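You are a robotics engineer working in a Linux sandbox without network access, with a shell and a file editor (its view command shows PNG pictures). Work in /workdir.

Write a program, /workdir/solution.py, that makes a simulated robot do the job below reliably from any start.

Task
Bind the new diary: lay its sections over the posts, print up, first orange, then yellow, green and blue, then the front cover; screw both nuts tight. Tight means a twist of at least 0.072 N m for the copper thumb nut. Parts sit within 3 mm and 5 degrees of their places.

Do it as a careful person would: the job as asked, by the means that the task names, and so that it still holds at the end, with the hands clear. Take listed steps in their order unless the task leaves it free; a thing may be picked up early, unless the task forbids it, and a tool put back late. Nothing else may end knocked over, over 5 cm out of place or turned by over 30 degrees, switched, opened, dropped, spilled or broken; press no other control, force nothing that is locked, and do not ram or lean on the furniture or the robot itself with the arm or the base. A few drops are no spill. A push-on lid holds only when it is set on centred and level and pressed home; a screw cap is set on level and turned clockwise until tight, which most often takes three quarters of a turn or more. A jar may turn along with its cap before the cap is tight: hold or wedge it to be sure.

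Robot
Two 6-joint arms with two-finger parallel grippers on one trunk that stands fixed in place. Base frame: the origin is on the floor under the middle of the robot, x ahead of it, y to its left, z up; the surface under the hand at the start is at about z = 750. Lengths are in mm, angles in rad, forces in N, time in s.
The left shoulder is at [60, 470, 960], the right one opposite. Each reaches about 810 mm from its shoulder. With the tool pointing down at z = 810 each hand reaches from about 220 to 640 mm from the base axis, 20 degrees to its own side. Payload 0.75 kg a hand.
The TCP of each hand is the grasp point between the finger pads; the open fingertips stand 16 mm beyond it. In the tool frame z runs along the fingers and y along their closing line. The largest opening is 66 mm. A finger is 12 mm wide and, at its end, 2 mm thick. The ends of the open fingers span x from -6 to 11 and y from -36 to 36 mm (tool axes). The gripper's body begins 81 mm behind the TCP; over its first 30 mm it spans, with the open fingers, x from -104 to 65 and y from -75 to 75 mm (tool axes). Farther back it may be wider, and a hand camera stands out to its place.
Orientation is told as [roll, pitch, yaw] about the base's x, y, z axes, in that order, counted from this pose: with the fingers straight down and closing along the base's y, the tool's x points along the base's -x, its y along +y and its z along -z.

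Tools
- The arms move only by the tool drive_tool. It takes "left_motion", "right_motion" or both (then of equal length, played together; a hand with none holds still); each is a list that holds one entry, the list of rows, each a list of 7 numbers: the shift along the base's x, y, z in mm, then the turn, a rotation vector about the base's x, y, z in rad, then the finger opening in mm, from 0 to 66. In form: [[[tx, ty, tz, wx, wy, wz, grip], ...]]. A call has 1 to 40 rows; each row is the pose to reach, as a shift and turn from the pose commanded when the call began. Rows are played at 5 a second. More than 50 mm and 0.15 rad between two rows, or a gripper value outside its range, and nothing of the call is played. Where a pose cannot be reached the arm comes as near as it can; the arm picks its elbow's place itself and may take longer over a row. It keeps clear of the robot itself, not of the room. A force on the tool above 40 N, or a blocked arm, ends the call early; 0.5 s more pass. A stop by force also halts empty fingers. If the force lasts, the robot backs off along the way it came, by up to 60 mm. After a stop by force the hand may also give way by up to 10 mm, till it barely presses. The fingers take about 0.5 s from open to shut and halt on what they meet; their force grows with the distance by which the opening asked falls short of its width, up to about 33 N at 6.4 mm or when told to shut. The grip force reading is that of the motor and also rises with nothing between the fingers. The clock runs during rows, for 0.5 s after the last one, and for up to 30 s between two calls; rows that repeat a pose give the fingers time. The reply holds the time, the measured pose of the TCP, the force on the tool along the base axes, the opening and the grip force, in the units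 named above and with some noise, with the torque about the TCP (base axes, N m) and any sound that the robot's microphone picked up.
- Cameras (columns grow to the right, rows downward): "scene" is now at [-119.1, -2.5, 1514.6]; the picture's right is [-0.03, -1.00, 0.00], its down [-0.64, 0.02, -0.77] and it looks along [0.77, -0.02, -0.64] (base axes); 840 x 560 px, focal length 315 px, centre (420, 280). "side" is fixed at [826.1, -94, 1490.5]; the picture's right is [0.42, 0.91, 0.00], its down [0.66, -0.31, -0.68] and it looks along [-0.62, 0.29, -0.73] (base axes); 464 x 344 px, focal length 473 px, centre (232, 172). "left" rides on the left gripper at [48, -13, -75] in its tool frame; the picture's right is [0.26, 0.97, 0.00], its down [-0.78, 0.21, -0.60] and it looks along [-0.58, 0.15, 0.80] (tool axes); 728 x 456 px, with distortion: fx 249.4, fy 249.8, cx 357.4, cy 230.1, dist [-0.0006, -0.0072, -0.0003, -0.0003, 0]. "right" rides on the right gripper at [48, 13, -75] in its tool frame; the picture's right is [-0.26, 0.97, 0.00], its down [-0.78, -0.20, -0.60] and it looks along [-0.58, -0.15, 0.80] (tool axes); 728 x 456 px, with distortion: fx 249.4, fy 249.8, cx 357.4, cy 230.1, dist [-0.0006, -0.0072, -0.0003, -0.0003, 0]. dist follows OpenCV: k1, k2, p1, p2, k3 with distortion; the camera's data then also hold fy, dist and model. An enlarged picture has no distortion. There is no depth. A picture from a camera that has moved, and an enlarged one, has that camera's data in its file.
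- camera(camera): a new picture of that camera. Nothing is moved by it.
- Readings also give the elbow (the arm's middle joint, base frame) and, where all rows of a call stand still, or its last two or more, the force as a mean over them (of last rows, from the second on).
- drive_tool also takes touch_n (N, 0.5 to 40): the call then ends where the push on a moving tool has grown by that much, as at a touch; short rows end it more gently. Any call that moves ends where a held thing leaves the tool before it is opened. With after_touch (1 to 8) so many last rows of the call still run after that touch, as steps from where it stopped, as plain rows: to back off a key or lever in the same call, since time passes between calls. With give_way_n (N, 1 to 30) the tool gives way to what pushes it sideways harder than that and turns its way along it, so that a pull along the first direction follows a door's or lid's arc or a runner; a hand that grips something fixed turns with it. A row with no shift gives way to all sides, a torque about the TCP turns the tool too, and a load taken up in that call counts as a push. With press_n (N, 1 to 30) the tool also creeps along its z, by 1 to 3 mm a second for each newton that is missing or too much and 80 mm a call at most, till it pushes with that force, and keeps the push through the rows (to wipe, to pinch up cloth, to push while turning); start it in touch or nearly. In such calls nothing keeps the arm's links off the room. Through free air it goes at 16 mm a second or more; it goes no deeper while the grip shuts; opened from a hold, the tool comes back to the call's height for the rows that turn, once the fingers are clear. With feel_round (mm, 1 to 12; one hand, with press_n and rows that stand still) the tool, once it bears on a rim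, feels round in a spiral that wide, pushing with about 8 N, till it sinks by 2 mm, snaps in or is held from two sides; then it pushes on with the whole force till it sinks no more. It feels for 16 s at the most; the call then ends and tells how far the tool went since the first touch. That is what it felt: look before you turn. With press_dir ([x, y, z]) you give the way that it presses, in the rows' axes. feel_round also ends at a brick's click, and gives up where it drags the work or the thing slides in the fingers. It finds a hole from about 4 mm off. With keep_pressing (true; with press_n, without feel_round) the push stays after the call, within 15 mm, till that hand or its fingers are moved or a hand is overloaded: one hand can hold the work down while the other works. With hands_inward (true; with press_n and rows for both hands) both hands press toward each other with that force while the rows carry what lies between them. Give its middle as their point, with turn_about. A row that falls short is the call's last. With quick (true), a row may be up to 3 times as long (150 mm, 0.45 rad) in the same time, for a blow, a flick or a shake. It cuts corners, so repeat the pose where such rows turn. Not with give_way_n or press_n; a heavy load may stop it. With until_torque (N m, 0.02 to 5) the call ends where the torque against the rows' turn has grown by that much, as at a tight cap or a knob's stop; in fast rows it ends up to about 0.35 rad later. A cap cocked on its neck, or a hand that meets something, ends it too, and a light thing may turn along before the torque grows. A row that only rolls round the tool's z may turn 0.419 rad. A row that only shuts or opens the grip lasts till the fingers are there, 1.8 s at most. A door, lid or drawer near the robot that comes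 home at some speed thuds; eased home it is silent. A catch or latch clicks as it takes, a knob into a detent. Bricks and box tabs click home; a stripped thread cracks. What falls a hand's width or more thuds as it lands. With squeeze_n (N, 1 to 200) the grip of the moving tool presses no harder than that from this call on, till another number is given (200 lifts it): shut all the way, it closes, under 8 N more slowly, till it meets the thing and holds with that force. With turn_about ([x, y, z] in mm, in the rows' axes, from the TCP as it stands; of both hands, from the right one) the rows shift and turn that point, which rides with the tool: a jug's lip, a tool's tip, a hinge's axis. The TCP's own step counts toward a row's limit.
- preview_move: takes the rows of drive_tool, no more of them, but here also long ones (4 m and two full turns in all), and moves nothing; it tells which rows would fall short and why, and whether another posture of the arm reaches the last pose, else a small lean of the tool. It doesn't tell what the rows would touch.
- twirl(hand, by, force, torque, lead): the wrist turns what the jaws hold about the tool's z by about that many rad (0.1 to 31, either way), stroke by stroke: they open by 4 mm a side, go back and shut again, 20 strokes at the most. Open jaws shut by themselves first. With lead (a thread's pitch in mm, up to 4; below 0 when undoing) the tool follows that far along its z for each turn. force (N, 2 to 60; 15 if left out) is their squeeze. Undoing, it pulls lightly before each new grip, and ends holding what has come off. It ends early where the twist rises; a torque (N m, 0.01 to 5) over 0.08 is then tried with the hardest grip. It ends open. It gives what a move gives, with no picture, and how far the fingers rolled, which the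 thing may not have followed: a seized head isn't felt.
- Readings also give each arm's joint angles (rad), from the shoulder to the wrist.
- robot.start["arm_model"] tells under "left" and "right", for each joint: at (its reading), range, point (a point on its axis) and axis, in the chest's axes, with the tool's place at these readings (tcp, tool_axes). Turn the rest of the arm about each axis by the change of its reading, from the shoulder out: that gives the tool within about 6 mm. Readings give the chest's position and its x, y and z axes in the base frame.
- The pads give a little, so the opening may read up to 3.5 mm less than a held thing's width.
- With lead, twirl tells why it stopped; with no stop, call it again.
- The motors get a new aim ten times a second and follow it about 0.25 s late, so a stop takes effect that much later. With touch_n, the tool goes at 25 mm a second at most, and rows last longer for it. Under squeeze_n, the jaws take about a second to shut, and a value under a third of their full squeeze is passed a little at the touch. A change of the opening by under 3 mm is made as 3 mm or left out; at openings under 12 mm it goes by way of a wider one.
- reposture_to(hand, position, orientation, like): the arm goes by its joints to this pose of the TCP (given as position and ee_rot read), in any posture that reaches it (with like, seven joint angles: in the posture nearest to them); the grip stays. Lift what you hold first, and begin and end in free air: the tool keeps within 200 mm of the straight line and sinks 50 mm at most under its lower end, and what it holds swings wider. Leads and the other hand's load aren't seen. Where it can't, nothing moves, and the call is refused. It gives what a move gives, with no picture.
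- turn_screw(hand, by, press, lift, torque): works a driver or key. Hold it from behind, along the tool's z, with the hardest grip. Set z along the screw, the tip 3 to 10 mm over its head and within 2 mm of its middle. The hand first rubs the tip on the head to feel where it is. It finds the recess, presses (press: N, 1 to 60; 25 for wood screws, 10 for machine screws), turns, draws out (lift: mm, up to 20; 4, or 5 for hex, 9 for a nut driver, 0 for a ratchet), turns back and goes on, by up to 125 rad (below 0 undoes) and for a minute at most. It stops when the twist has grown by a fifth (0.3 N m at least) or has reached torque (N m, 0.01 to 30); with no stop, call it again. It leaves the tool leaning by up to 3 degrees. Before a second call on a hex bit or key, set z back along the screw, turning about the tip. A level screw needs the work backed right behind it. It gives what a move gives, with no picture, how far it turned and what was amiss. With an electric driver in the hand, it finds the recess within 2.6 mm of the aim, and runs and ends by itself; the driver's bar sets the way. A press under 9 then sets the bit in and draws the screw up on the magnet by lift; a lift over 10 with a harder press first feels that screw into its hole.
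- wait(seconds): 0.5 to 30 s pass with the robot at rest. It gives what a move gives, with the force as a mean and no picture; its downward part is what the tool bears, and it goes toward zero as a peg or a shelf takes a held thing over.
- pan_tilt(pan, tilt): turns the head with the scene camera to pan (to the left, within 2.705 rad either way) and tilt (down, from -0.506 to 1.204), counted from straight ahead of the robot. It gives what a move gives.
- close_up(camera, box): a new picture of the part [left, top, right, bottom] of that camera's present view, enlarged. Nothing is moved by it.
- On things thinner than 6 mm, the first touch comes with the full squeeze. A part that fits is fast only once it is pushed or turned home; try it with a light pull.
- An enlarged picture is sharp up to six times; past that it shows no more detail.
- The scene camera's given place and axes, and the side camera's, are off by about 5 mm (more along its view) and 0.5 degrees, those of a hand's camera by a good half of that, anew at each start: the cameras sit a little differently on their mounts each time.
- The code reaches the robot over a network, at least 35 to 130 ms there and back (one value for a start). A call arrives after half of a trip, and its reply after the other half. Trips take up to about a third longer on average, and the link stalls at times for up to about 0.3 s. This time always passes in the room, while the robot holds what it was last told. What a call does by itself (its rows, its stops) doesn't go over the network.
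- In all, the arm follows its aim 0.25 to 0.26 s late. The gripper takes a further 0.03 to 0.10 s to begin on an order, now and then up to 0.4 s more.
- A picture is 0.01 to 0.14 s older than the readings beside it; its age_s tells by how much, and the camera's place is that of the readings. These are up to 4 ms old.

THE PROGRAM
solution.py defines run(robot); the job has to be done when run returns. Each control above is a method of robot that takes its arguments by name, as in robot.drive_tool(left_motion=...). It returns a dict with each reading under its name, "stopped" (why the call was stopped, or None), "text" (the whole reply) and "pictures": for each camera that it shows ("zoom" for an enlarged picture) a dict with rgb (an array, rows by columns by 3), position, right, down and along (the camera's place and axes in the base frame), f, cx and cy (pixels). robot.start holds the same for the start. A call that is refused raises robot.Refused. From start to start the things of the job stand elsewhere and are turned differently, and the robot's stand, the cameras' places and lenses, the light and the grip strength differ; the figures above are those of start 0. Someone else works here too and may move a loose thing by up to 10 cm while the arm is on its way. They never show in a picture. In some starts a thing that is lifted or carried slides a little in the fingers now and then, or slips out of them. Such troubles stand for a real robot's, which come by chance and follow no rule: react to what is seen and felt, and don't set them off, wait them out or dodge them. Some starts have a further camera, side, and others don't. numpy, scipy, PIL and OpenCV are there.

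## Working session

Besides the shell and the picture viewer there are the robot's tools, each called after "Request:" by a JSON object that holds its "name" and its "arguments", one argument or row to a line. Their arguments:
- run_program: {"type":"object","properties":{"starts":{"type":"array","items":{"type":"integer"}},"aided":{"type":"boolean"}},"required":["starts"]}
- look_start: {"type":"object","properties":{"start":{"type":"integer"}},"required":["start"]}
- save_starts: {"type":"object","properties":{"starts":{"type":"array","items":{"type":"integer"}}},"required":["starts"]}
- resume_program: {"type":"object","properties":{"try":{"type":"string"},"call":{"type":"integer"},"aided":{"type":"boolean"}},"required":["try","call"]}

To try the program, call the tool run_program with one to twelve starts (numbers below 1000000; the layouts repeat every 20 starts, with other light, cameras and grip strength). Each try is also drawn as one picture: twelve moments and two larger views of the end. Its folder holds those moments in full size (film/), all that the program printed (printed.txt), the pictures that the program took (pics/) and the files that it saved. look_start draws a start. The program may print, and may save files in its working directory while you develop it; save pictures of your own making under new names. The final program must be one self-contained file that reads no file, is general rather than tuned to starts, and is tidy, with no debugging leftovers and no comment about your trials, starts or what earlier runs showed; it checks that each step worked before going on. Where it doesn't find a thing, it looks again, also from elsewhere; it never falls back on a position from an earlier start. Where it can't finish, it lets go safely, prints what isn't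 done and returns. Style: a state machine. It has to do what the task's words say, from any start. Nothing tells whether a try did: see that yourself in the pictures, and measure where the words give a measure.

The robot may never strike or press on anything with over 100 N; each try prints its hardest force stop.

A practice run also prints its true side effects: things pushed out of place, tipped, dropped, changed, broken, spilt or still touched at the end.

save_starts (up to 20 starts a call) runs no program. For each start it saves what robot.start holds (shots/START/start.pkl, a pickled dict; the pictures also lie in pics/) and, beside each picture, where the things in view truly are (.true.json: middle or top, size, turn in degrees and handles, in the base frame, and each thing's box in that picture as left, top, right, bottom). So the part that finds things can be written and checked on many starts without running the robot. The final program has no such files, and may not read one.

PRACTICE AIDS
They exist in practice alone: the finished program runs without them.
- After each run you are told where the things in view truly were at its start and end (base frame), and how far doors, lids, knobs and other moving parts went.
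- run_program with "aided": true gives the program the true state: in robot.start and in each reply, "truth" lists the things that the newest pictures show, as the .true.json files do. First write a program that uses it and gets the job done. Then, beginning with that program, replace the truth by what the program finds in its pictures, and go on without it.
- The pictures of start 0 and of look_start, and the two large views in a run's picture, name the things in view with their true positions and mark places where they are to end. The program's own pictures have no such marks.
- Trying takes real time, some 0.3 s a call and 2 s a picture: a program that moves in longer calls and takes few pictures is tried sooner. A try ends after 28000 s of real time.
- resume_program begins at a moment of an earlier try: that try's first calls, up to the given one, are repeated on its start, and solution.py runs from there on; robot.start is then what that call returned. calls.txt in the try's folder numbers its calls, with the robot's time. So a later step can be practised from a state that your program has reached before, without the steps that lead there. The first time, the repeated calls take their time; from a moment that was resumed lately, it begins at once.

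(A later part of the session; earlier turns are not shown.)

```bash
cd /workdir; cat src/b_arm.py
```

```text
class Trouble(Exception):
    """A step did not work out."""


class Arm:
    """One arm, driven to true poses: calibration, sag and joint friction are allowed for."""

    SAG = np.array([0, 3.1, 0, 2.8, 13, 7, 0]) * 1e-3          # rad per N m
    STICTION = np.array([4.2, 2.8, 0, 6.2, 1, 1, 3.5]) * 1e-3  # rad that a command leads a moving joint
    LOAD_STICTION = np.array([0, 1.5, 0, 0.1, 4, 3, 0]) * 1e-3  # and rad more for each N m
    MOST_EXTRA = np.array([12, 20, 0, 25, 40, 40, 40]) * 1e-3  # rad of further lead; this bounds a push to some newtons
    BIG = [0, 1, 3]

    def __init__(self, rig, side):
        self.rig, self.side = rig, side
        start = rig.robot.start
        chest = Pose(np.array(start["chest axes"]).T, start["chest position"])
        self.kin = Kinematics(start["arm_model"][side], chest)
        self.base, self.offsets, self.flex = Pose(), np.zeros(7), np.zeros(7)
        self.given_mount = self.mount = None
        self.grip, self.width, self.thing = 66.0, 0.0, None
        self.cargo, self.berth = np.zeros((0, 3)), None    # corners of what is held, joints that set it down
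        self.aim, self.wish, self.in_step = self.read_pose, self.joints, False
        self.push, self.extra = np.zeros(7), np.zeros(7)

    def read(self, name):
        return np.array(self.rig.reading[f"{self.side}_{name}"], float)

    @property
    def gap(self):
        return float(self.read("finger_gap"))

    @property
    def read_pose(self):
        turn = Rotation.from_euler("xyz", self.read("ee_rot")).as_matrix()
        return Pose(turn @ TOOL_DOWN, self.read("position"))

    def joints_at(self, read_pose):
        coarse = self.read("joint angles")
        fine = self.kin.inverse(read_pose, coarse, -0.1)
        return coarse if fine is None else fine

    @property
    def joints(self):
        return self.joints_at(self.read_pose)

    def true_pose(self, q, load=None):
        load = self.kin.load(q) if load is None else load
        return self.base @ self.kin.forward(q + self.offsets + self.flex * load)

    @property
    def pose(self):
        return self.true_pose(self.joints)

    @property
    def goal(self):
        return self.true_pose(self.wish)

    def solve(self, goal, seed=None, margin=0.06):
        """Joint readings at which the tool truly stands at the goal, or None."""
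        seed = self.wish if seed is None else seed
        q = self.kin.inverse(self.base.inv() @ goal, seed + self.offsets, margin)
        return None if q is None else q - self.offsets - self.flex * self.kin.load(q)

    def require(self, goal, seed=None):
        q = self.solve(goal, seed, -0.15)
        if q is None or np.abs(np.clip(q, self.kin.low, self.kin.high) - q).max() > 0.01:
            raise Trouble(f"the {self.side} arm does not reach")
        return q

    def overreach(self, pose, spare=0.0):
        """The level shift by which a tool pose lies beyond the arm's length; zero if it is within."""
        span = pose.advanced(-self.kin.hand_length).p - self.base(self.kin.shoulder)
        level = span * [1, 1, 0]
        longest = np.sqrt(max((LONGEST_STRETCH - spare) ** 2 - span[2] ** 2, 0))
        return unit(level) * max(np.linalg.norm(level) - longest, 0)

    def upright(self, goal):
        """Joints for a goal with the wrist bent downwards and the arm not fully stretched, or None."""
        if self.overreach(goal, -4).any():
            return None
        for roll in (0, -2, 2):
            q = self.solve(goal, np.array([0.8, 0.2, 0, 1.6, 0, 1.3, roll]))
            if q is not None and q[5] > 0.15:
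                return q
        return None

    def setting_out(self, *poses):
        """Upright joints at the first pose from which the arm can go on through the others, or None."""
        start = q = self.upright(poses[0])
        for pose in poses[1:]:
            q = None if q is None or self.overreach(pose, -4).any() else self.solve(pose, q)
        return None if q is None else start

    def raised(self, pose, height):
        """The pose lifted, and drawn towards the shoulder as far as the arm's length demands."""
        pose = pose.shifted(Z * height)
        return pose.shifted(-self.overreach(pose, -2))

    def command(self, q):
        """The pose to ask for so that the joints arrive at q."""
        self.push = np.clip(self.push + (q - self.wish) / 0.002, -1, 1)
        self.wish, load = q, self.kin.load(q)
        lead = (self.STICTION + self.LOAD_STICTION * np.abs(load)) * self.push - self.SAG * load + self.extra
        return self.kin.forward(np.clip(q + lead, self.kin.low, self.kin.high))

    def follow(self, path, **options):
        """Drive through the joint positions, one to a row; returns False if a rising twist ended the move."""
        for first in range(0, len(path), 40):
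            poses = [self.command(q) for q in path[first:first + 40]]
            shares = (1.0,) if len(path) > 1 else (0.3, 0.6, 0.85, 1.0)    # a sudden step would shake the arm
            rows = [[*map(float, share * self.aim.step_to(pose)), float(self.grip)]
                    for pose in poses for share in shares]
            try:
                reply = self.rig.call("drive_tool", **{f"{self.side}_motion": [rows]}, **options)
            except Trouble:
                self.lose_step()
                raise
            self.aim = poses[-1]
            if reply["stopped"]:
                self.lose_step()
                if "torque grew" in reply["stopped"]:
                    return False
                raise Trouble(f"the {self.side} arm was stopped: {reply['stopped']}")
            if "out of reach" in reply["text"]:
                self.lose_step()
        return True

    def lose_step(self):
        """After a move that ended by itself the commanded pose can only be estimated."""
        self.wish, self.push, self.extra, self.in_step = self.joints, np.zeros(7), np.zeros(7), False
        self.aim = self.command(self.wish)

    def regain_step(self):
        """In free air, an absolute command makes the commanded pose known again."""
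        if not self.in_step:
            self.aim = self.command(self.wish)
            self.rig.call("reposture_to", hand=self.side, position=self.aim.p.tolist(), like=self.wish.tolist(),
                          orientation=Rotation.from_matrix(self.aim.R @ TOOL_DOWN).as_euler("xyz").tolist())
            self.in_step = True

    def move(self, *goals, speed=15.0):
        """Straight lines through the goals; the speed is in mm a row."""
        path = [self.wish]
        for start, goal in zip([self.goal, *goals], goals):
            step = start.step_to(goal)
            count = int(max(np.linalg.norm(step[:3]), 200 * np.linalg.norm(step[3:])) / speed) + 1
            for i in range(count):
                path.append(self.require(start.stepped(step * (i + 1) / count), path[-1]))
        self.follow(path[1:])

    def lowest(self, q):
        return self.true_pose(q)(np.vstack([HAND_HULL, self.cargo]))[:, 2].min()

    def rise(self):
        """Straight up into free air, slowly at first."""
        start, lack = self.goal, FREE_AIR + 5 - self.lowest(self.wish)
        if lack > 10:
            self.extra[self.BIG] = 0
            self.move(self.raised(start, min(lack, 40)), speed=5)
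        if lack > 50:
            self.move(self.raised(start, 20 + lack / 2), self.raised(start, lack))

    def swing(self, end):
        """A free move in joint space, raised at the shoulder so that hand and cargo stay in free air."""
        if end is None:
            raise Trouble(f"the {self.side} arm does not reach")
        self.regain_step()
        self.extra[:] = 0
        path = self.wish + np.linspace(0, 1, 41)[:, None] * (end - self.wish)
        lowest = np.array([self.lowest(q) for q in path])
        lack = np.maximum(np.linspace(*np.minimum(lowest[[0, -1]], FREE_AIR), 41) - lowest, 0)
        bump = np.sin(np.linspace(0, np.pi, 41))
        radius = np.array([np.linalg.norm((self.kin.forward(q).p - self.kin.shoulder)[:2]) for q in path])
        path[:, 1] -= bump * np.max(lack[1:-1] / bump[1:-1] / np.maximum(radius[1:-1], 200))
        poses = [self.kin.forward(q) for q in path]
        steps = np.array([a.step_to(b) for a, b in zip(poses, poses[1:])])
        effort = np.max([np.linalg.norm(steps[:, :3], axis=1) / 24, np.linalg.norm(steps[:, 3:], axis=1) / 0.08,
                         np.abs(np.diff(path, axis=0)).max(1) / 0.1], axis=0)
        effort = np.r_[0, np.cumsum(effort + 1e-6)]
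        count = int(effort[-1]) + 3
        times = effort[-1] * (1 - np.cos(np.pi * np.arange(1, count + 1) / count)) / 2
        self.follow(np.stack([np.interp(times, effort, joint) for joint in path.T], axis=1))

    def take_stock(self):
        """Count on from where the joints are, leaving the command as it is."""
        q = self.joints
        self.extra, self.wish = np.clip(self.extra + self.wish - q, -self.MOST_EXTRA, self.MOST_EXTRA), q

    def nudge(self, shift, point):
        """Shift a tool point a little with the three big joints alone, which answer most evenly."""
        self.take_stock()
        tool, centres, axes = self.kin.chain(self.wish)
        change = np.zeros(7)
        change[self.BIG] = np.linalg.solve(np.cross(axes, tool(point) - centres)[self.BIG].T, shift)
        self.follow([self.wish + change])
        self.take_stock()

    def settle(self, target, point=(0, 0, 0), tolerance=0.7, weights=(1, 1, 1)):
        """Nudge until the tool point is at the target."""
        for allowed in [tolerance] * 7 + [1.5 * tolerance] * 4 + [tolerance + 1.5] * 5:
            error = target - self.pose(point)
            if np.linalg.norm(error * weights) < allowed:
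                return
            self.nudge(error * min(0.8, 3.2 / np.linalg.norm(error)), point)
        raise Trouble(f"the {self.side} hand is held back")

    def sink(self, target, point=(0, 0, 0), tolerance=0.7):
        """Lower a tool point plumb towards the target until it is there or bears on something; returns its height."""
        unanswered = 0.0
        for attempt in range(30):
            before = self.pose(point)
            error = target - before
            if error[2] > -0.5 or unanswered > 5.5 or np.linalg.norm(self.read("wrist_force")) > 29:
                break
            step = 1.6 * ramp(np.linalg.norm(error[:2]) / (tolerance + 0.02 * attempt), 1.7, 1)
            self.nudge([*np.clip(0.8 * error[:2], -2, 2), -step], point)
            sunk = max(before[2] - self.pose(point)[2], -0.5)
            unanswered = max(unanswered + step - 2 * sunk, 0)
        return self.pose(point)[2]

    def relax(self, weight=0.0):
        """Stop pushing, but for so many newtons downwards; friction keeps the joints where they are."""
        self.take_stock()
        levers = -self.kin.jacobian(self.wish)[1][2] / 1000
        self.extra[self.BIG], self.push[self.BIG] = (weight * levers * self.SAG)[self.BIG], 0
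        self.follow([self.wish])

    def roll(self, angle, speed, **options):
        """Turn the last joint alone to the angle, at so many rad a row; returns False if a twist stopped it."""
        angles = np.linspace(self.wish[6], angle, int(abs(angle - self.wish[6]) / speed) + 2)[1:]
        return self.follow([np.r_[self.wish[:6], value] for value in angles], **options)

    def twist_after(self, turn):
        """The twist that the wrist gives at the end of a short, slow clockwise turn, in N m."""
        self.roll(self.wish[6] + turn, 0.06)
        twists = [self.read("torque")[2]]
        for _ in range(3):
            self.rig.call("wait", seconds=0.5)
            twists.append(self.read("torque")[2])
        return float(np.mean(twists))

    def set_grip(self, opening):
        self.grip = opening
        self.follow([self.wish] * 3)

    @property
    def laden(self):
        return self.grip == 0 and self.gap > 0.8

    @property
    def holds(self):
        """Whether the thing last grasped sits in the fingers as it should."""
        return self.laden and self.width - 3.5 < self.gap < 1.1 * self.width + 0.7

    def confirm(self):
        if not self.holds:
            raise Trouble(f"the {self.side} hand does not hold {self.thing}")

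    def grasp(self, width, thing):
        self.width, self.thing = width, thing
        self.set_grip(0)
        if not self.holds:
            self.set_grip(0)
        self.confirm()

    def release(self, opening):
        self.cargo, self.berth = np.zeros((0, 3)), None
        self.set_grip(opening)

    def bodies(self):
        """The hand and the forearm, as things that hide others."""
        joints = self.kin.chain(self.joints)[1]
        forearm = Solid((joints[[3, 5], None] + 35 * OCTAHEDRON).reshape(-1, 3), "black", False)
        return [(hand_solids(self.gap), self.pose), ([forearm], Pose())]
```

```bash
cd /workdir; cat src/d_shapes.py src/e_rig.py
```

```text
# ---------------------------------------------------------------- shapes
# Parts and cradle have x towards the head of the page, y towards the spine and z out of the print.

def box(xs, ys, zs, colour, traced=True):
    return Solid([(x, y, z) for x in xs for y in ys for z in zs], colour, traced)


def round_solid(rings, colour, centre=(0, 0), traced=True):
    angles = np.arange(24) * np.pi / 12
    return Solid([(centre[0] + r * np.cos(a), centre[1] + r * np.sin(a), z) for r, z in rings for a in angles],
                 colour, traced)


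def finger_solids(gap):
    """The fingers with a small margin."""
    levels = [(17, (-2.5, 11), (0, 3)), (-45, (-24, 28), (0, 17)), (-60, (-27, 30), (-0.5, 30)),
              (-81, (-27, 30), (-0.5, 32))]
    return [Solid([(x, side * (gap / 2 + y), z) for z, xs, ys in piece for x in xs for y in ys], "black", False)
            for side in (-1, 1) for piece in (levels[:2], levels[1:])]


def corners_of(solids):
    return np.vstack([solid.corners for solid in solids])


HAND_BODY = [box(*span, "black", False) for span in (
    ((-25, 35), (-75, 75), (-115, -81)), ((-104, -25), (-24, 24), (-135, -81)),
    ((30, 66), (-30, 30), (-100, -65)), ((-35, 35), (-45, 45), (-230, -115)))]
HAND_HULL = corners_of(HAND_BODY + finger_solids(66))


def hand_solids(gap):
    return finger_solids(gap) + HAND_BODY


TRUNK = [box((-200, 190), (-600, 600), (0, 833), "black")]
DESK_TOP = [box((0, 900), (-900, 900), (-100, 0), "white")]

# The cradle's origin is the middle of the back cover's upper face.
CRADLE_HEIGHT = 53.0
POSTS = np.array([[-40.0, 42.5, 29.0], [40.0, 42.5, 29.0]])
CRADLE_RIM = [((-88.4, 88.4), (55.1, 67)), *(((76.6 * s, 88.4 * s), (-64.9, 55.1)) for s in (-1, 1)),
              *(((60.5 * s, 76.6 * s), (-64.9, -55.1)) for s in (-1, 1))]
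CRADLE = [
    box((-70, 70), (-51, 33), (0, 0.2), "white"),
    box((-76, 76), (-54.5, 54.5), (-3, 0), "navy", False),
    *(box(xs, ys, (-53, -0.1), "brown") for xs, ys in CRADLE_RIM),
    *(box(xs, ys, (-0.1, 0), "brown top") for xs, ys in CRADLE_RIM),
    box((-76.6, 76.6), (-25, 55.1), (-53, -3), "brown", False),
    *(box((60.5 * s, 76.6 * s), (-55.1, -25), (-53, -3), "brown", False) for s in (-1, 1)),
    *(round_solid([(2.5, 0), (2.5, 28), (1.5, 29)], "copper", post[:2], False) for post in POSTS),
]

POST_TIP = [round_solid([(2.5, -6), (2.5, -1), (1.5, 0)], "copper")]

# The sorter's origin is the middle of its foot, with x along the slots and z up.
SLOTS = 38.0 * np.arange(-2, 3)
SORTER = [box((-60, 60), (-90, 90), (0, 8), "wood"),
          *(box((-60, 60), (y + 3.5 * s, y + 8.5 * s), (8, 40), "wood", False) for y in SLOTS for s in (-1, 1))]

# A nut's origin is the middle of its underside.
NUT_WIDTH, NUT_HEIGHT, NUT_TOP, PITCH = 20.0, 11.0, 10.5, 0.8
NUT = [round_solid([(9.9, 0), (9.9, 8.8), (8.2, 10.3), (2, 11)], "copper")]


class Part:
    """A section or the front cover; its origin is its middle."""

    def __init__(self, name, colour, length, width, thickness):
        self.name, self.colour, self.thickness = name, colour, thickness
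        self.half = x, y, z = np.array([length, width, thickness]) / 2
        self.holes = np.array([[post[0], y - 12, -z] for post in POSTS])
        self.corners = box((-x, x), (-y, y), (-z, z), colour).corners
        if colour == "navy":
            self.solids = [box((-x, x), (-y, y), (-z, z - 0.1), "navy"),
                           box((-x, x), (-y, y), (z - 0.1, z), "navy top")]
        else:
            self.solids = [*(box((-x, x), (-y, y), (s * z, s * (z - 0.7)), colour) for s in (-1, 1)),
                           box((-x, x), (-y, y), (0.7 - z, z - 0.7), "white")]

    def in_slot(self, y):
        return Pose(np.c_[-X, -Z, -Y], [0, y, 8 + self.half[1]])


PARTS = [*(Part(f"the {colour} section", colour, 148, 105, 5) for colour in ("orange", "yellow", "green", "blue")),
         Part("the front cover", "navy", 152, 109, 3)]
STACK_HEIGHT = sum(part.thickness for part in PARTS)


# ---------------------------------------------------------------- the robot

FINEST_DETAIL = 2.8    # pixels to a mm; the shapes are not known more finely


class Rig:
    """Both arms and the cameras, with the latest readings."""

    def __init__(self, robot):
        self.robot, self.reading = robot, robot.start
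        self.left, self.right = self.arms = Arm(self, "left"), Arm(self, "right")
        self.wide, self.casts, self.scene_error = {}, {}, Pose()

    def call(self, name, **arguments):
        try:
            reply = getattr(self.robot, name)(**arguments)
        except self.robot.Refused as refusal:
            raise Trouble(f"{name} was refused: {refusal}") from None
        if "left_position" in reply:
            self.reading = reply
        return reply

    def prepare_cameras(self):
        """Aim the head at the desk, and note each camera's lens, tint and mount."""
        self.call("pan_tilt", pan=0.0, tilt=0.92)
        for name in ("scene", "left", "right"):
            picture = self.call("camera", camera=name)["pictures"][name]
            self.casts[name] = colour_cast(picture["rgb"])
            self.wide[name] = View(picture, self.casts[name])
        for arm in self.arms:
            arm.given_mount = arm.mount = arm.read_pose.inv() @ self.wide[arm.side].pose

    def look(self, points, arm=None, margin=20.0):
        """An enlarged view of the points, from the scene camera or from an arm's camera."""
        name = arm.side if arm else "scene"
        wide = self.wide[name]
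        if arm:
            wide.pose = arm.pose @ arm.mount
        pixels = wide.project(np.reshape(points, (-1, 1, 3)) + margin * OCTAHEDRON).reshape(-1, 2)
        low, high = np.clip([pixels.min(0), pixels.max(0)], 0, wide.size)
        half = wide.size / 2 * np.clip(np.max((high - low) / wide.size), 1 / 6, 0.98)
        middle = np.clip((low + high) / 2, half, wide.size - half)
        frame_box = [int(round(v)) for v in (*(middle - half), *(middle + half))]
        picture = self.call("close_up", camera=name, box=frame_box)["pictures"]["zoom"]
        depth = max(wide.pose.inv()(np.reshape(points, (-1, 3)).mean(0))[2], 70)
        view = View(picture, self.casts[name], min(1.0, FINEST_DETAIL * depth / picture["f"]))
        if arm:
            view.joints = arm.joints_at(view.pose @ arm.given_mount.inv())
            view.pose = arm.true_pose(view.joints) @ arm.mount
        else:
            view.given_pose, view.pose = view.pose, view.pose @ self.scene_error
        return view


def drift(before, after, points, way, hand):
    """How far a printed surface with these points seems to have moved along the way between two views from a hand."""
    def likeness(shift):
        return np.corrcoef(old.ravel(), sample(after.light[..., 0], after.project(points + shift * way)).ravel())[0, 1]

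    shifts = np.arange(-1, 6, 0.25)
    for shift in shifts[::9]:
        pixels = after.project(points + shift * way)
        points = points[after.shows(pixels) & np.isinf(first_hit(after, pixels, hand)[0])]
    old = sample(before.light[..., 0], before.project((before.pose @ after.pose.inv())(points)))
    return max(shifts, key=likeness)


def camera_posture(arm, target, azimuth, elevation, distance, roll=0.0):
    """Joints that show the target between the open fingers, seen along the azimuth; angles in degrees."""
    azimuth, elevation, roll = np.radians([azimuth, elevation, roll])
    ahead = np.array([np.cos(azimuth), np.sin(azimuth), 0])
    along = ahead * np.cos(elevation) - Z * np.sin(elevation)
    camera = frame(ahead + Z, along, target - distance * along) @ Pose(rot(Z * roll) @ rot(-0.35 * X))
    q = arm.upright(camera @ arm.mount.inv())
    return q if q is not None and arm.lowest(q) > FREE_AIR else None


def first(candidates):
    return next((candidate for candidate in candidates if candidate is not None), None)


class Sighting:
    """The cradle's pose in the frame of an arm's camera or, with no arm, of the scene camera."""

    def __init__(self, rig, arm, cradle):
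        view = rig.look(cradle(corners_of(CRADLE)), arm, 35 if arm else 20)
        prior = spread(5, 3 if arm else 0.6, cradle.p - view.pose.p)
        fit = Fit([view], CRADLE, cradle, prior, arm.bodies() if arm else ())
        self.rig, self.arm, self.quality, self.seen = rig, arm, fit.quality, view.pose.inv() @ fit.pose
        self.stand = (view.joints, arm.kin.load(view.joints)) if arm else view.given_pose
        self.whiten = np.linalg.inv(np.linalg.cholesky(4 * fit.covariance + spread(0.2, 0.12)))

    def misfit(self, cradle):
        if self.arm:
            camera = self.arm.true_pose(*self.stand) @ self.arm.mount
        else:
            camera = self.stand @ self.rig.scene_error
        return self.whiten @ cradle.step_to(camera @ self.seen)


def adjust(rig, cradle, sightings):
    """Adjust the arms' errors, the camera mounts and the cradle's pose so that all sightings of the cradle agree.

    Returns the cradle's pose and each sighting's misfit.
    """
    degree = np.radians(1)
    arm_scale = np.r_[degree * np.array([1, 1, 0, 1, 2.5, 2, 2]), degree * np.array([0, .04, 0, .04, .15, .15, 0]),
                      2, 2, 3, [0.3 * degree] * 3, 3, 3, 3, 0.4 * degree, 0.4 * degree, 0]
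    scale = np.r_[30, 30, 2, 0, 0, 3 * degree, 5, 5, 8, [0.5 * degree] * 3, arm_scale, arm_scale]
    free = scale > 0
    # The readings are nearly right where the hands usually work.
    usual = [arm.kin.inverse(Pose(TOOL_DOWN, [400, 0.4 * arm.kin.shoulder[1], 810]), arm.kin.at) for arm in rig.arms]

    def errors(numbers):
        values = np.zeros(len(scale))
        values[free] = numbers * scale[free]
        placed, rig.scene_error = cradle.stepped(values[:6]), Pose().stepped(values[6:12])
        for arm, q, own in zip(rig.arms, usual, np.split(values[12:], 2)):
            arm.base, arm.offsets, arm.flex, arm.mount = Pose(), own[:7], own[7:14], arm.given_mount.stepped(own[14:20])
            arm.base = Pose(None, arm.kin.forward(q).p).stepped(own[20:]) @ Pose(None, -arm.true_pose(q).p)
        return placed, np.array([sighting.misfit(placed) for sighting in sightings])

    def residuals(numbers):
        rows = errors(numbers)[1]
        return np.r_[(rows / (1 + np.sum(rows ** 2, axis=1, keepdims=True) / 16) ** 0.3).ravel(), numbers]

    placed, rows = errors(least_squares(residuals, np.zeros(free.sum()), max_nfev=30, ftol=1e-4).x)
    return placed, np.linalg.norm(rows, axis=1)


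# ---------------------------------------------------------------- finding things on the desk

TABLE = 750.0
DESK = np.stack(np.meshgrid(np.arange(200.0, 660, 5), np.arange(-420.0, 440, 5), [0.0]), -1).reshape(-1, 3)


def locate(name, views, solids, guess, prior, others, least=0.4, spacing=5.0):
    """The pose of a thing near the guess; the search is widened once before the thing counts as missing."""
    fit = Fit(views, solids, guess, prior, others, spacing)
    if fit.quality < least + 0.25:
        wider = Fit(views, solids, guess, 12 * prior, others, spacing)
        fit = wider if wider.quality > fit.quality + 0.12 else fit
    if fit.quality < least:
        raise Trouble(f"{name} is not where it was expected")
    return fit.pose


def on_desk(shift, turn):
    """The spread of a thing that stands on the desk."""
    return spread([shift, shift, 0.7], [0.2, 0.2, turn])


def sideways(pose):
    """The spread of a part whose place is known well but for the way that it faces."""
    return spread([0.3, 0.3, 1.5], [0.4, 0.4, 0.1], axes=pose.R)


def in_fingers(pose):
    return spread([3, 3, 0.6], [0.7, 0.7, 3], axes=pose.R)


def sweep(view, points, colours, yaw):
    """For each place on the desk and each colour, how well that colour fits at each of the points."""
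    pixels = view.project(DESK[:, None] + flat_pose(None, yaw)(points))
    return np.stack([sample(view.mask(colour, 1.5), pixels) * view.shows(pixels) for colour in colours], axis=1)


def cradle_guesses(view, table):
    """Likely cradle poses: a brown rim on three sides, with something else inside and the desk beyond."""
    rim = [(x, y, 0) for x in (-82, 82) for y in range(-55, 61, 23)] + [(x, 61, 0) for x in range(-60, 61, 24)]
    rest = [(x, y, 0) for x in (-40, 0, 40) for y in (-35, 0, 22)] + [(-20, -75, 0), (0, -75, 0)]
    rest += [(104, y, 0) for y in (-40, 0, 40)] + [(x, 96, 0) for x in (-40, 0, 40)]
    found = []
    for yaw in range(-40, 41, 5):
        brown = sweep(view, np.array(rim + rest) + Z * (table + CRADLE_HEIGHT), ["brown"], yaw)[:, 0]
        score = brown[:, :len(rim)].mean(1) - brown[:, len(rim):].mean(1)
        found.append((score.max(), flat_pose(DESK[score.argmax()] + Z * (table + CRADLE_HEIGHT), yaw)))
    return [pose for _, pose in sorted(found, key=lambda entry: -entry[0])[:2]]


def sorter_guesses(view, table, parts):
    """Likely sorter poses, each with the slot of every part that should still stand in it."""
    points = [(x, y + side, table + z) for y in SLOTS for x in (-66, -5, 30, 66) for z, side in ((80, 0), (100, 0))]
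    found = []
    for yaw in range(-40, 41, 4):
        fits = sweep(view, points, [part.colour for part in parts], yaw)
        fits = fits.reshape(len(DESK), len(parts), len(SLOTS), -1).mean(-1)
        score = np.minimum(fits.max(2).sum(1), np.sort(fits.max(1))[:, -len(parts):].sum(1))
        for _ in range(2):
            best = score.argmax()
            rows, slots = linear_sum_assignment(-fits[best])
            found.append((fits[best][rows, slots].sum(), flat_pose(DESK[best] + Z * table, yaw), tuple(slots)))
            score[np.linalg.norm(DESK - DESK[best], axis=1) < 30] = 0
    guesses = []
    for _, pose, slots in sorted(found, key=lambda entry: -entry[0]):
        if all(slots != other or np.linalg.norm(pose.p - place.p) > 25 for place, other in guesses):
            guesses.append((pose, slots))
    return [(pose, dict(zip(parts, SLOTS[list(slots)]))) for pose, slots in guesses[:3]]


def in_sorter(part):
    """The spread of a part that stands in its slot, where it can slide and lean a little."""
    return spread([3, 1, 1], [3, 0.3, 1], Z * part.half[1])


def tell_slots(view, sorter, parts):
    """From a close view, the sorter's pose, which may have been out by whole slots, and the slot of each part."""
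    places = (SLOTS[1] - SLOTS[0]) * np.arange(-4, 5)
    seen = np.array([[Fit([view], part.solids, sorter @ part.in_slot(y), in_sorter(part), spacing=10).quality
                      for y in places] for part in parts])
    options = []
    for shift in range(len(places) - len(SLOTS) + 1):
        rows, slots = linear_sum_assignment(-seen[:, shift:shift + len(SLOTS)])
        options.append((seen[rows, shift + slots], places[shift] - SLOTS[0], SLOTS[slots]))
    qualities, shift, slots = max(options, key=lambda option: option[0].sum())
    if qualities.min() < 0.3:
        raise Trouble("not every part is seen in the sorter")
    return sorter @ Pose(None, shift * Y), dict(zip(parts, slots))


def nut_sized_blobs(view, table, border):
    """Places in the work area, or in a border round it, where something has the colour and size of a nut."""
    blobs = cv2.morphologyEx(np.uint8(view.mask("copper") > 0.5), cv2.MORPH_CLOSE, np.ones((5, 5), np.uint8))
    for left, top, width, height, area in cv2.connectedComponentsWithStats(blobs)[2][1:]:
        place = view.on_level([left + width / 2, top + height / 2], table + 6) - 6 * Z
        scale = view.f / view.pose.inv()(place)[2]
        within = np.all((place > DESK.min(0) - border)[:2] & (place < DESK.max(0) + border)[:2])
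        if within and scale > 0 and 110 < area / scale ** 2 < 750 and max(width, height) / scale < 42:
            yield place


def resting_nut(place, tip=0, yaw=0):
    """The pose of a nut at a place on the desk, tipped by 0, 90 or 180 degrees towards the yaw."""
    middle = place + Z * (NUT_WIDTH if tip == 90 else NUT_HEIGHT) / 2
    return flat_pose(middle, yaw) @ Pose(rot(Y * np.radians(tip))).advanced(-NUT_HEIGHT / 2)


def ribbed_top(view, centres):
    """Of these points, the one round which the 24 radial ribs of a nut's top show best; None if they show nowhere."""
    angles = np.arange(144) * np.pi / 72
    rings = np.arange(5, 8, 0.5)[:, None, None] * np.c_[np.cos(angles), np.sin(angles), 0 * angles]
    light = np.array([sample(view.light, view.project(centre + rings)).sum((0, 2)) for centre in centres])
    waves = np.abs(np.fft.rfft(light)) / light.sum(1, keepdims=True)
    ribs = np.linalg.norm(waves[:, 23:26], axis=1) - 1.6 * np.linalg.norm(waves[:, np.r_[14:20, 29:35]], axis=1)
    return centres[ribs.argmax()] if ribs.max() > 0.009 else None


def patch(half_x, half_y, step):
    """Points that fill a level rectangle round the origin."""
    return np.mgrid[-half_x:half_x + step / 2:step, -half_y:half_y + step / 2:step, :1].reshape(3, -1).T


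def tumbled_nut(view, place, others):
    """The pose of a nut that may lie any way up, from a close view; None if the thing is no nut."""
    guesses = [resting_nut(place), *(resting_nut(place, 90, yaw) for yaw in range(0, 360, 30))]
    fit = max((Fit([view], NUT, guess, spread([2, 2, 0.2], [0, 0, 10]), others, spacing=2) for guess in guesses),
              key=lambda fit: fit.quality)
    if fit.quality < 0.4:
        return None
    if fit.pose.R[2, 2] > 0.5 and ribbed_top(view, fit.pose(patch(2, 2, 0.5) + NUT_TOP * Z)) is None:
        return resting_nut(fit.pose.p, 180)
    return fit.pose


def hole_contrast(view, part, pose):
    """How much the places of both holes differ from the face round them."""
    upper = np.sign(pose.inv()(view.pose.p)[2]) * part.half[2]
    centres = np.c_[part.holes[:, :2], [upper] * 2]
    light = np.log(sample(view.light, view.project(pose(centres[:, None] + 6 * OCTAHEDRON * [1, 1, 0]))) + 0.004)
    return np.linalg.norm(light[:, 2] - np.median(light[:, [0, 1, 3, 4]], axis=1), axis=1).min()


def fallen_part(views, part, last, table, others):
    """The pose of a part that has toppled near its last pose: a random search for where it covers its colour."""
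    random = np.random.default_rng(0)
    grid = np.stack(np.meshgrid(*[np.linspace(-1.125, 1.125, 10)] * 2, [0.0]), -1).reshape(-1, 3)
    inside = np.abs(grid).max(1) < 1
    weights = inside / inside.sum() - ~inside / (~inside).sum()
    reach = np.array([130, 130, 60, 1.9, 0.3, 0.5])
    poses = np.r_[last.p[:2], table + 60, 0, 0, 0] + reach * random.uniform(-1, 1, (20000, 6))
    for share in 0.15 * 0.8 ** np.arange(12):
        turns = (Rotation.from_rotvec(poses[:, 5:] * Z) * Rotation.from_matrix(last.R)
                 * Rotation.from_euler("xz", poses[:, 3:5])).as_matrix()
        points = grid * part.half @ turns.transpose(0, 2, 1) + poses[:, None, :3]
        score = sum(sample(view.mask(part.colour, 4.0), view.project(points)) @ weights for view in views)
        guess, kept = Pose(turns[score.argmax()], poses[score.argmax(), :3]), poses[np.argsort(-score)[:60]]
        poses = np.vstack([kept, kept.repeat(50, axis=0) + share * reach * random.standard_normal((3000, 6))])
    pose = locate(part.name, views[-1:], part.solids, guess, spread(3, 3), others)
    other_way = pose @ Pose(rot(X * np.pi))
    return other_way if hole_contrast(views[-1], part, other_way) > hole_contrast(views[-1], part, pose) + 0.3 else pose


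def moved_solids(solids, pose):
    return [Solid(pose(solid.corners), solid.colour, solid.traced) for solid in solids]


def filled_sorter(slots):
    return SORTER + [solid for part, y in slots.items() for solid in moved_solids(part.solids, part.in_slot(y))]
```

```bash
cd /workdir; cat runs/069_start1022/printed.txt | head -30; echo ----; cut -c1-200 runs/069_start1022/calls.txt | sed -n 1,50p; echo; cat runs/069_start1026/printed.txt | head -40
```

```text
CALIBRATE: the left arm was stopped: stopped in row 10 (left hand): the arm was blocked (hand on the other arm); the commanded pose is now the measured one
HAND_OVER: the right hand is held back
HAND_OVER: the right hand is held back
HAND_OVER: the right hand is held back
HAND_OVER: the right hand is held back
HAND_OVER: the right hand is held back
HAND_OVER: the right hand is held back
HAND_OVER: the right hand is held back
HAND_OVER: the right hand is held back
HAND_OVER: the right hand is held back
HAND_OVER: the right hand is held back
HAND_OVER: the right hand is held back
HAND_OVER: the right hand is held back
Not done: the orange section is not on the posts; the yellow section is not on the posts; the green section is not on the posts; the blue section is not on the posts; the front cover is not on the posts; the near nut is not on its post; the far nut is not on its post.
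----
1 0.8 s reposture_to
2 4.2 s drive_tool
3 4.9 s reposture_to
4 8.9 s drive_tool
5 10.2 s pan_tilt
6 10.2 s camera
7 10.4 s camera
8 10.4 s camera
9 10.5 s close_up
10 16.9 s drive_tool
11 17.0 s close_up
12 22.0 s drive_tool
13 22.1 s close_up
14 23.9 s close_up
15 33.1 s drive_tool
16 33.8 s drive_tool
17 33.9 s close_up
18 39.8 s drive_tool
19 39.9 s close_up
20 44.8 s drive_tool
21 44.8 s close_up
22 48.6 s drive_tool
23 48.6 s close_up
24 52.6 s drive_tool
25 52.6 s close_up
26 55.7 s drive_tool
27 56.9 s drive_tool
28 60.9 s drive_tool
29 62.0 s drive_tool
30 64.4 s drive_tool
31 65.2 s reposture_to
32 71.3 s drive_tool
33 72.4 s pan_tilt
34 72.5 s camera
35 72.5 s camera
36 72.6 s camera
37 72.7 s close_up
38 74.4 s close_up
39 83.6 s drive_tool
40 84.4 s drive_tool
41 84.4 s close_up
42 90.4 s drive_tool
43 90.4 s close_up
44 95.2 s drive_tool
45 95.3 s close_up
46 99.1 s drive_tool
47 99.2 s close_up
48 103.1 s drive_tool
49 103.2 s close_up
50 108.5 s drive_tool

FETCH: the left arm was stopped: stopped in row 5 (left hand): the held thing left the tool; the commanded pose is now the measured one
FETCH: the orange section is not where it was expected
RETRIEVE: no hand can get at the orange section
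FETCH: the orange section is not where it was expected
RETRIEVE: no hand can get at the orange section
FETCH: the orange section is not where it was expected
RETRIEVE: no hand can get at the orange section
FETCH: the orange section is not where it was expected
RETRIEVE: no hand can get at the orange section
FETCH: the orange section is not where it was expected
RETRIEVE: no hand can get at the orange section
HAND_OVER: the orange section is not where it was expected
HAND_OVER: the orange section is not where it was expected
Not done: the orange section is not on the posts; the yellow section is not on the posts; the green section is not on the posts; the blue section is not on the posts; the front cover is not on the posts; the near nut is not on its post; the far nut is not on its post.
```

```bash
cd /workdir; cut -c1-220 runs/069_start1026/calls.txt | sed -n 44,72p; ls runs/069_start1026 runs/069_start1026/pics | head -80 | tr '\n' ' '; cat tools/pics.py; cat src/x_debug.py
```

```text
44 110.8 s drive_tool
45 113.2 s close_up
46 117.8 s close_up
47 132.3 s drive_tool
48 134.2 s drive_tool
49 134.3 s close_up
50 135.5 s drive_tool
51 137.1 s drive_tool
52 138.5 s drive_tool
53 139.9 s drive_tool
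54 142.4 s drive_tool
55 144.5 s drive_tool
56 145.7 s drive_tool
57 147.1 s drive_tool
58 149.5 s drive_tool
59 150.4 s reposture_to
60 155.0 s drive_tool
61 155.1 s close_up
62 156.8 s close_up
63 161.5 s close_up
64 164.7 s drive_tool
65 165.9 s drive_tool
66 166.0 s close_up
67 167.7 s close_up
68 172.2 s drive_tool
69 172.3 s close_up
70 189.3 s drive_tool
71 190.5 s drive_tool
72 194.9 s drive_tool
runs/069_start1026: calls.txt film film.png pics printed.txt solution.py  runs/069_start1026/pics: 000_left.json 000_left.png 000_right.json 000_right.png 000_scene.json 000_scene.png 000_side.json 000_side.png 008_scene.json 008_scene.png 009_left.json 009_left.png 010_right.json 010_right.png 011_zoom.json 011_zoom.png 012_zoom.json 012_zoom.png 015_zoom.json 015_zoom.png 018_zoom.json 018_zoom.png 020_zoom.json 020_zoom.png 023_zoom.json 023_zoom.png 025_zoom.json 025_zoom.png 028_zoom.json 028_zoom.png 030_zoom.json 030_zoom.png 033_zoom.json 033_zoom.png 038_zoom.json 038_zoom.png 041_zoom.json 041_zoom.png 044_zoom.json 044_zoom.png 046_zoom.json 046_zoom.png 049_zoom.json 049_zoom.png 052_zoom.json 052_zoom.png 054_zoom.json 054_zoom.png 057_zoom.json 057_zoom.png 060_zoom.json 060_zoom.png 061_zoom.json 061_zoom.png 066_zoom.json 066_zoom.png 080_zoom.json 080_zoom.png 081_zoom.json 081_zoom.png 082_zoom.json 082_zoom.png 086_zoom.json 086_zoom.png 087_zoom.json 087_zoom.png 090_zoom.json 090_zoom.png 095_zoom.json 095_zoom.png 096_zoom.json """pics.py RUN call... : sheet of the zoom pictures taken by those calls (no arguments: list the close_up calls)"""
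import sys,glob,os,cv2,numpy as np
run=sorted(glob.glob(f'/workdir/runs/*{sys.argv[1]}'))[-1]
calls=[int(l.split()[0]) for l in open(run+'/calls.txt') if l.strip().endswith('close_up')]
fs=sorted(glob.glob(run+'/pics/*_zoom.png'),key=lambda f:int(os.path.basename(f).split('_')[0]))
M=dict(zip(calls[::-1],fs[::-1]))
if __name__=='__main__':
    if len(sys.argv)<3: print(len(calls),len(fs),calls); sys.exit()
    W,H,C=[int(os.environ.get(k,d)) for k,d in(('W',480),('H',320),('COLS',4))]; ims=[]
    for n in map(int,sys.argv[2:]):
        im=cv2.resize(cv2.imread(M[n]),(W,H),interpolation=cv2.INTER_AREA); cv2.putText(im,str(n),(5,20),0,0.7,(255,0,255),2); ims.append(im)
    ims+=[0*ims[0]]*(-len(ims)%C)
    cv2.imwrite('/workdir/tmp/m.png',np.vstack([np.hstack(ims[i:i+C]) for i in range(0,len(ims),C)]))


# ---- development layer
import pickle, time, traceback
np.set_printoptions(precision=2,suppress=True,linewidth=170)
T0=time.time()
LOG=dict(fits=[],moves=[],notes=[]); CALLS=[0]; TRUTH={}; RIG=[None]
KNOWN=('time_s','left_','right_','chest','head pan','left joints allow','right joints allow','stops so far')
def extra(r): return [l for l in r['text'].split('\n') if not l.startswith(KNOWN)]
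def _truth(r):
    if r.get('truth'):
        TRUTH['nuts']=[]
        for t in r['truth']:
            if 'nut' in t['name']: TRUTH['nuts'].append(t)
            else: TRUTH[t['name'].split()[0] if 'travel' not in t['name'] else 'x']=t
def tr(n):
    t=TRUTH.get(n)
    return t and ([(x['centre'],x['yaw'],x['tilt']) for x in t] if n=='nuts' else (t['centre'],t['yaw'],t['tilt'],t['foot_top_z']))
_call=Rig.call
def call(self,name,**a):
    if RIG[0] is None: RIG[0]=self; _truth(self.robot.start)
    CALLS[0]+=1
    if CALLS[0]>1600 or time.time()-T0>6000: raise KeyboardInterrupt('cap')
    r=_call(self,name,**a); _truth(r)
    if name not in('close_up','camera','preview_move') and (extra(r) or r['stopped']): print('   [%d] %s:'%(CALLS[0],name),extra(r),r['stopped'])
    return r
Rig.call=call
_look=Rig.look
def look(self,points,arm=None,*a,**k):
    v=_look(self,points,arm,*a,**k); v.number=CALLS[0]; v.cast=self.casts[arm.side if arm else 'scene']
    LOG.setdefault('views',[]).append((v.number,arm and arm.side,(v.pose.R,v.pose.p),v.cast,dict(TRUTH),v.f)); return v
Rig.look=look
_fit=Fit.__init__
def _S(ss): return [(s.corners.astype('f4'),s.colour,s.traced) for s in ss]
def fit(self,views,solids,guess,prior,others=(),*a,**k):
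    _fit(self,views,solids,guess,prior,others,*a,**k)
    st=traceback.extract_stack(); who=[f.name for f in st if not f.name.startswith('<') and f.name!='locate'][-2]
    LOG['fits'].append(dict(who=who,views=[(v.number,(v.pose.R,v.pose.p),v.cast) for v in views],solids=_S(solids),guess=(guess.R,guess.p),prior=prior,others=[(_S(s),(p.R,p.p)) for s,p in others],pose=(self.pose.R,self.pose.p),q=self.quality,n=self.support,a=a,k=k))
    d=guess.step_to(self.pose)
    if who not in('find_nut','tumbled_nut') or self.quality>0.4: print('   fit%d %s %s q%.2f n%d d'%(len(LOG['fits'])-1,who,[v.number for v in views],self.quality,self.support),d[:3].round(1),np.degrees(d[3:]).round(1))
Fit.__init__=fit
_follow=Arm.follow
def follow(self,path,*a,**k):
    r=_follow(self,path,*a,**k)
    if self.in_step: LOG['moves'].append((CALLS[0],self.side,len(path),self.joints_at(self.aim),self.joints,self.wish.copy(),self.push.copy(),self.kin.load(self.wish),len(self.cargo)))
    return r
Arm.follow=follow
def _count(name):
    f=getattr(Arm,name)
    def g(self,target,point=(0,0,0),*a,**k):
        n=CALLS[0]
        try: return f(self,target,point,*a,**k)
        finally: print('   [%d] %s %s'%(CALLS[0],name,self.side),(self.pose(point)-target).round(2),'calls',CALLS[0]-n,'Fz',self.read('wrist_force')[2])
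    setattr(Arm,name,g)
_count('settle'); _count('sink')
def say(a,tag=''):
    e=a.goal.step_to(a.pose)
    print('   [%d]'%CALLS[0],tag,a.side,'p',a.pose.p.round(1),'err',e[:3].round(1),np.degrees(e[3:]).round(1),'F',a.read('wrist_force'),'T',a.read('torque'),'gap',a.gap,a.read('gripper_force'))
def NOTE(*a): print('   [%d]'%CALLS[0],*a)
def _after(cls,name,fn):
    f=getattr(cls,name)
    def g(self,*a,**k):
        r=f(self,*a,**k); fn(self,r,*a); return r
    setattr(cls,name,g)
_after(Binder,'sight_part',lambda j,r,*a:NOTE('holes',((j.cradle.inv()@r)(j.part.holes)-POSTS).ravel().round(1),np.degrees(rotvec((j.cradle.inv()@r).R)).round(1),'gap',j.right.gap,'cradle',j.cradle.p.round(1),tr(j.part.name.split()[1]) or ''))
_after(Binder,'sight_nut',lambda j,r,*a:NOTE('nut at',(a[1].p+r).round(1),tr('nuts') or ''))
_after(Binder,'find_cradle',lambda j,r,*a:NOTE('cradle',j.cradle.p.round(1),np.degrees(rotvec(j.cradle.R))[2].round(1),tr('back') or ''))
_after(Binder,'plan_pick',lambda j,r,*a:NOTE('plan',r[0].side,r[1].p.round(1),r[1].R[:,2],r[2] and r[2].p.round(1),'nuts',np.array([n.p for n in j.loose_nuts]).round(0).tolist()))
_after(Binder,'inspect_nut',lambda j,r,*a:NOTE('inspect',r and (j.place_of(r).round(0),r.R[:,2].round(2)),tr('nuts') or ''))
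_after(Binder,'sight_held_nut',lambda j,r,*a:NOTE('held',r.p.round(1),j.right.gap))
_drift=drift
def drift(b,a,p,w,h):
    r=_drift(b,a,p,w,h); NOTE('drift',r,'hand %.1f'%((a.pose.p-b.pose.p)@w),tr('nuts') or '',tr('front') or ''); return r
_after(Binder,'nut_has_caught',lambda j,r,*a:NOTE('caught',r))
_after(Arm,'grasp',lambda a,r,*x:NOTE('grasp',a.side,a.gap,a.read('gripper_force')))
_after(Arm,'twist_after',lambda a,r,*x:NOTE('twist_after',x[0],round(r,3),'q6 %.2f'%a.joints[6],'gap',a.gap))
_after(Arm,'roll',lambda a,r,*x:x[1]==0.14 and NOTE('stroke',r,'q6 %.2f'%a.joints[6],a.read('torque')[2],'gap',a.gap,a.pose.p.round(1)))
_eg=edge_grasp
def edge_grasp(arm,part,pose,ob):
    r=_eg(arm,part,pose,ob); NOTE('edge_grasp',pose.p.round(0),pose.R[:,2].round(2),tr(part.name.split()[1]) or '',r[0].side,r[1].round(1),r[2].p,r[2].R[:,2],r[2].R[2,1],r[3].R[:,2],'slant %.0f'%np.degrees(np.arctan((r[4]-16)/22))); return r
_adjust=adjust
def adjust(rig,*a):
    r=_adjust(rig,*a); NOTE('adjust',r[0].p,r[1].round(1),[np.degrees(x.offsets).round(1).tolist() for x in rig.arms]); return r
import copy, base64, zlib
def _plain(v):
    if isinstance(v,Pose): return ('Pose',v.R,v.p)
    if isinstance(v,Arm): return ('Arm',v.side)
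    if isinstance(v,Part): return ('Part',PARTS.index(v))
    if isinstance(v,State): return ('State',v.name)
    if isinstance(v,View): return ('View',v.f,v.centre,v.size,_plain(v.pose))
    if isinstance(v,list): return [_plain(x) for x in v]
    if isinstance(v,dict): return {_plain(k):_plain(x) for k,x in v.items()}
    return v
def _live(v,job):
    if isinstance(v,tuple) and v and isinstance(v[0],str):
        if v[0]=='Pose': return Pose(*v[1:])
        if v[0]=='Arm': return getattr(job.rig,v[1])
        if v[0]=='Part': return PARTS[v[1]]
        if v[0]=='State': return State[v[1]]
        if v[0]=='View':
            w=View.__new__(View); w.f,w.centre,w.size=v[1:4]; w.pose=_live(v[4],job); return w
    if isinstance(v,list): return [_live(x,job) for x in v]
    if isinstance(v,dict): return {_live(k,job):_live(x,job) for k,x in v.items()}
    return v
def _objs(job): return [job,job.rig,job.left,job.right]
def _wrap(name):
    f=getattr(Binder,name)
    def g(self):
        print('== [%d] %s t=%.0f'%(CALLS[0],name,self.rig.reading['time_s']))
        LOG.setdefault('snaps',{})[CALLS[0]]=(name,[{k:copy.deepcopy(_plain(v)) for k,v in o.__dict__.items() if k not in('rig','robot','reading','kin','arms','left','right')} for o in _objs(self)],self.rig.robot.start['arm_model'])
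        return f(self)
    setattr(Binder,name,g)
for _s in State:
    if hasattr(Binder,_s.name.lower()): _wrap(_s.name.lower())
def _run(robot):
    if 'SNAP' not in globals(): return Binder(robot).run()
    n,(name,states,model)=pickle.loads(zlib.decompress(base64.b64decode(SNAP)))
    robot.start['arm_model']=model; job=Binder(robot); CALLS[0]=n
    for o,d in zip(_objs(job),states): o.__dict__.update(_live(d,job))
    if 'experiment' in globals(): return experiment(job)
    job.run(State[globals().get('FROM',name).upper()])
def run(robot):
    try: _run(robot)
    except BaseException: print('CRASH',traceback.format_exc()[-700:])
    finally:
        pickle.dump(LOG,open('log.pkl','wb'))
        import resource; print('   memory',resource.getrusage(resource.RUSAGE_SELF).ru_maxrss//1024,'cpu %.0f real %.0f'%(time.process_time(),time.time()-T0)); print(' '*2600)
```

```bash
cd /workdir; python3 tools/pics.py 069_start1026; W=500 H=333 COLS=3 python3 tools/pics.py 069_start1026 46 49 62 63 66 69 123 133 136; sed -n 120,150p runs/069_start1026/calls.txt | tr '\n' ';'
```

```text
59 59 [9, 10, 12, 14, 16, 18, 20, 22, 24, 26, 29, 31, 33, 35, 37, 39, 41, 43, 45, 46, 49, 61, 62, 63, 66, 67, 69, 73, 74, 75, 78, 79, 81, 85, 86, 87, 90, 91, 93, 97, 98, 99, 102, 103, 105, 109, 110, 111, 114, 115, 117, 121, 122, 123, 126, 133, 136, 140, 143]
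120 351.9 s drive_tool;121 352.0 s close_up;122 353.7 s close_up;123 358.5 s close_up;124 365.5 s drive_tool;125 367.3 s drive_tool;126 367.4 s close_up;127 369.2 s drive_tool;128 370.8 s drive_tool;129 372.2 s drive_tool;130 374.7 s drive_tool;131 377.1 s drive_tool;132 384.5 s drive_tool;133 384.6 s close_up;134 390.3 s drive_tool;135 391.9 s drive_tool;136 392.0 s close_up;137 393.7 s drive_tool;138 398.8 s drive_tool;139 400.0 s drive_tool;140 400.1 s close_up;141 405.7 s drive_tool;142 407.3 s drive_tool;143 407.4 s close_up;144 413.0 s drive_tool;145 420.5 s drive_tool;146 426.3 s drive_tool;147 428.1 s drive_tool;148 430.6 s drive_tool;149 432.8 s drive_tool;150 438.1 s drive_tool;
```

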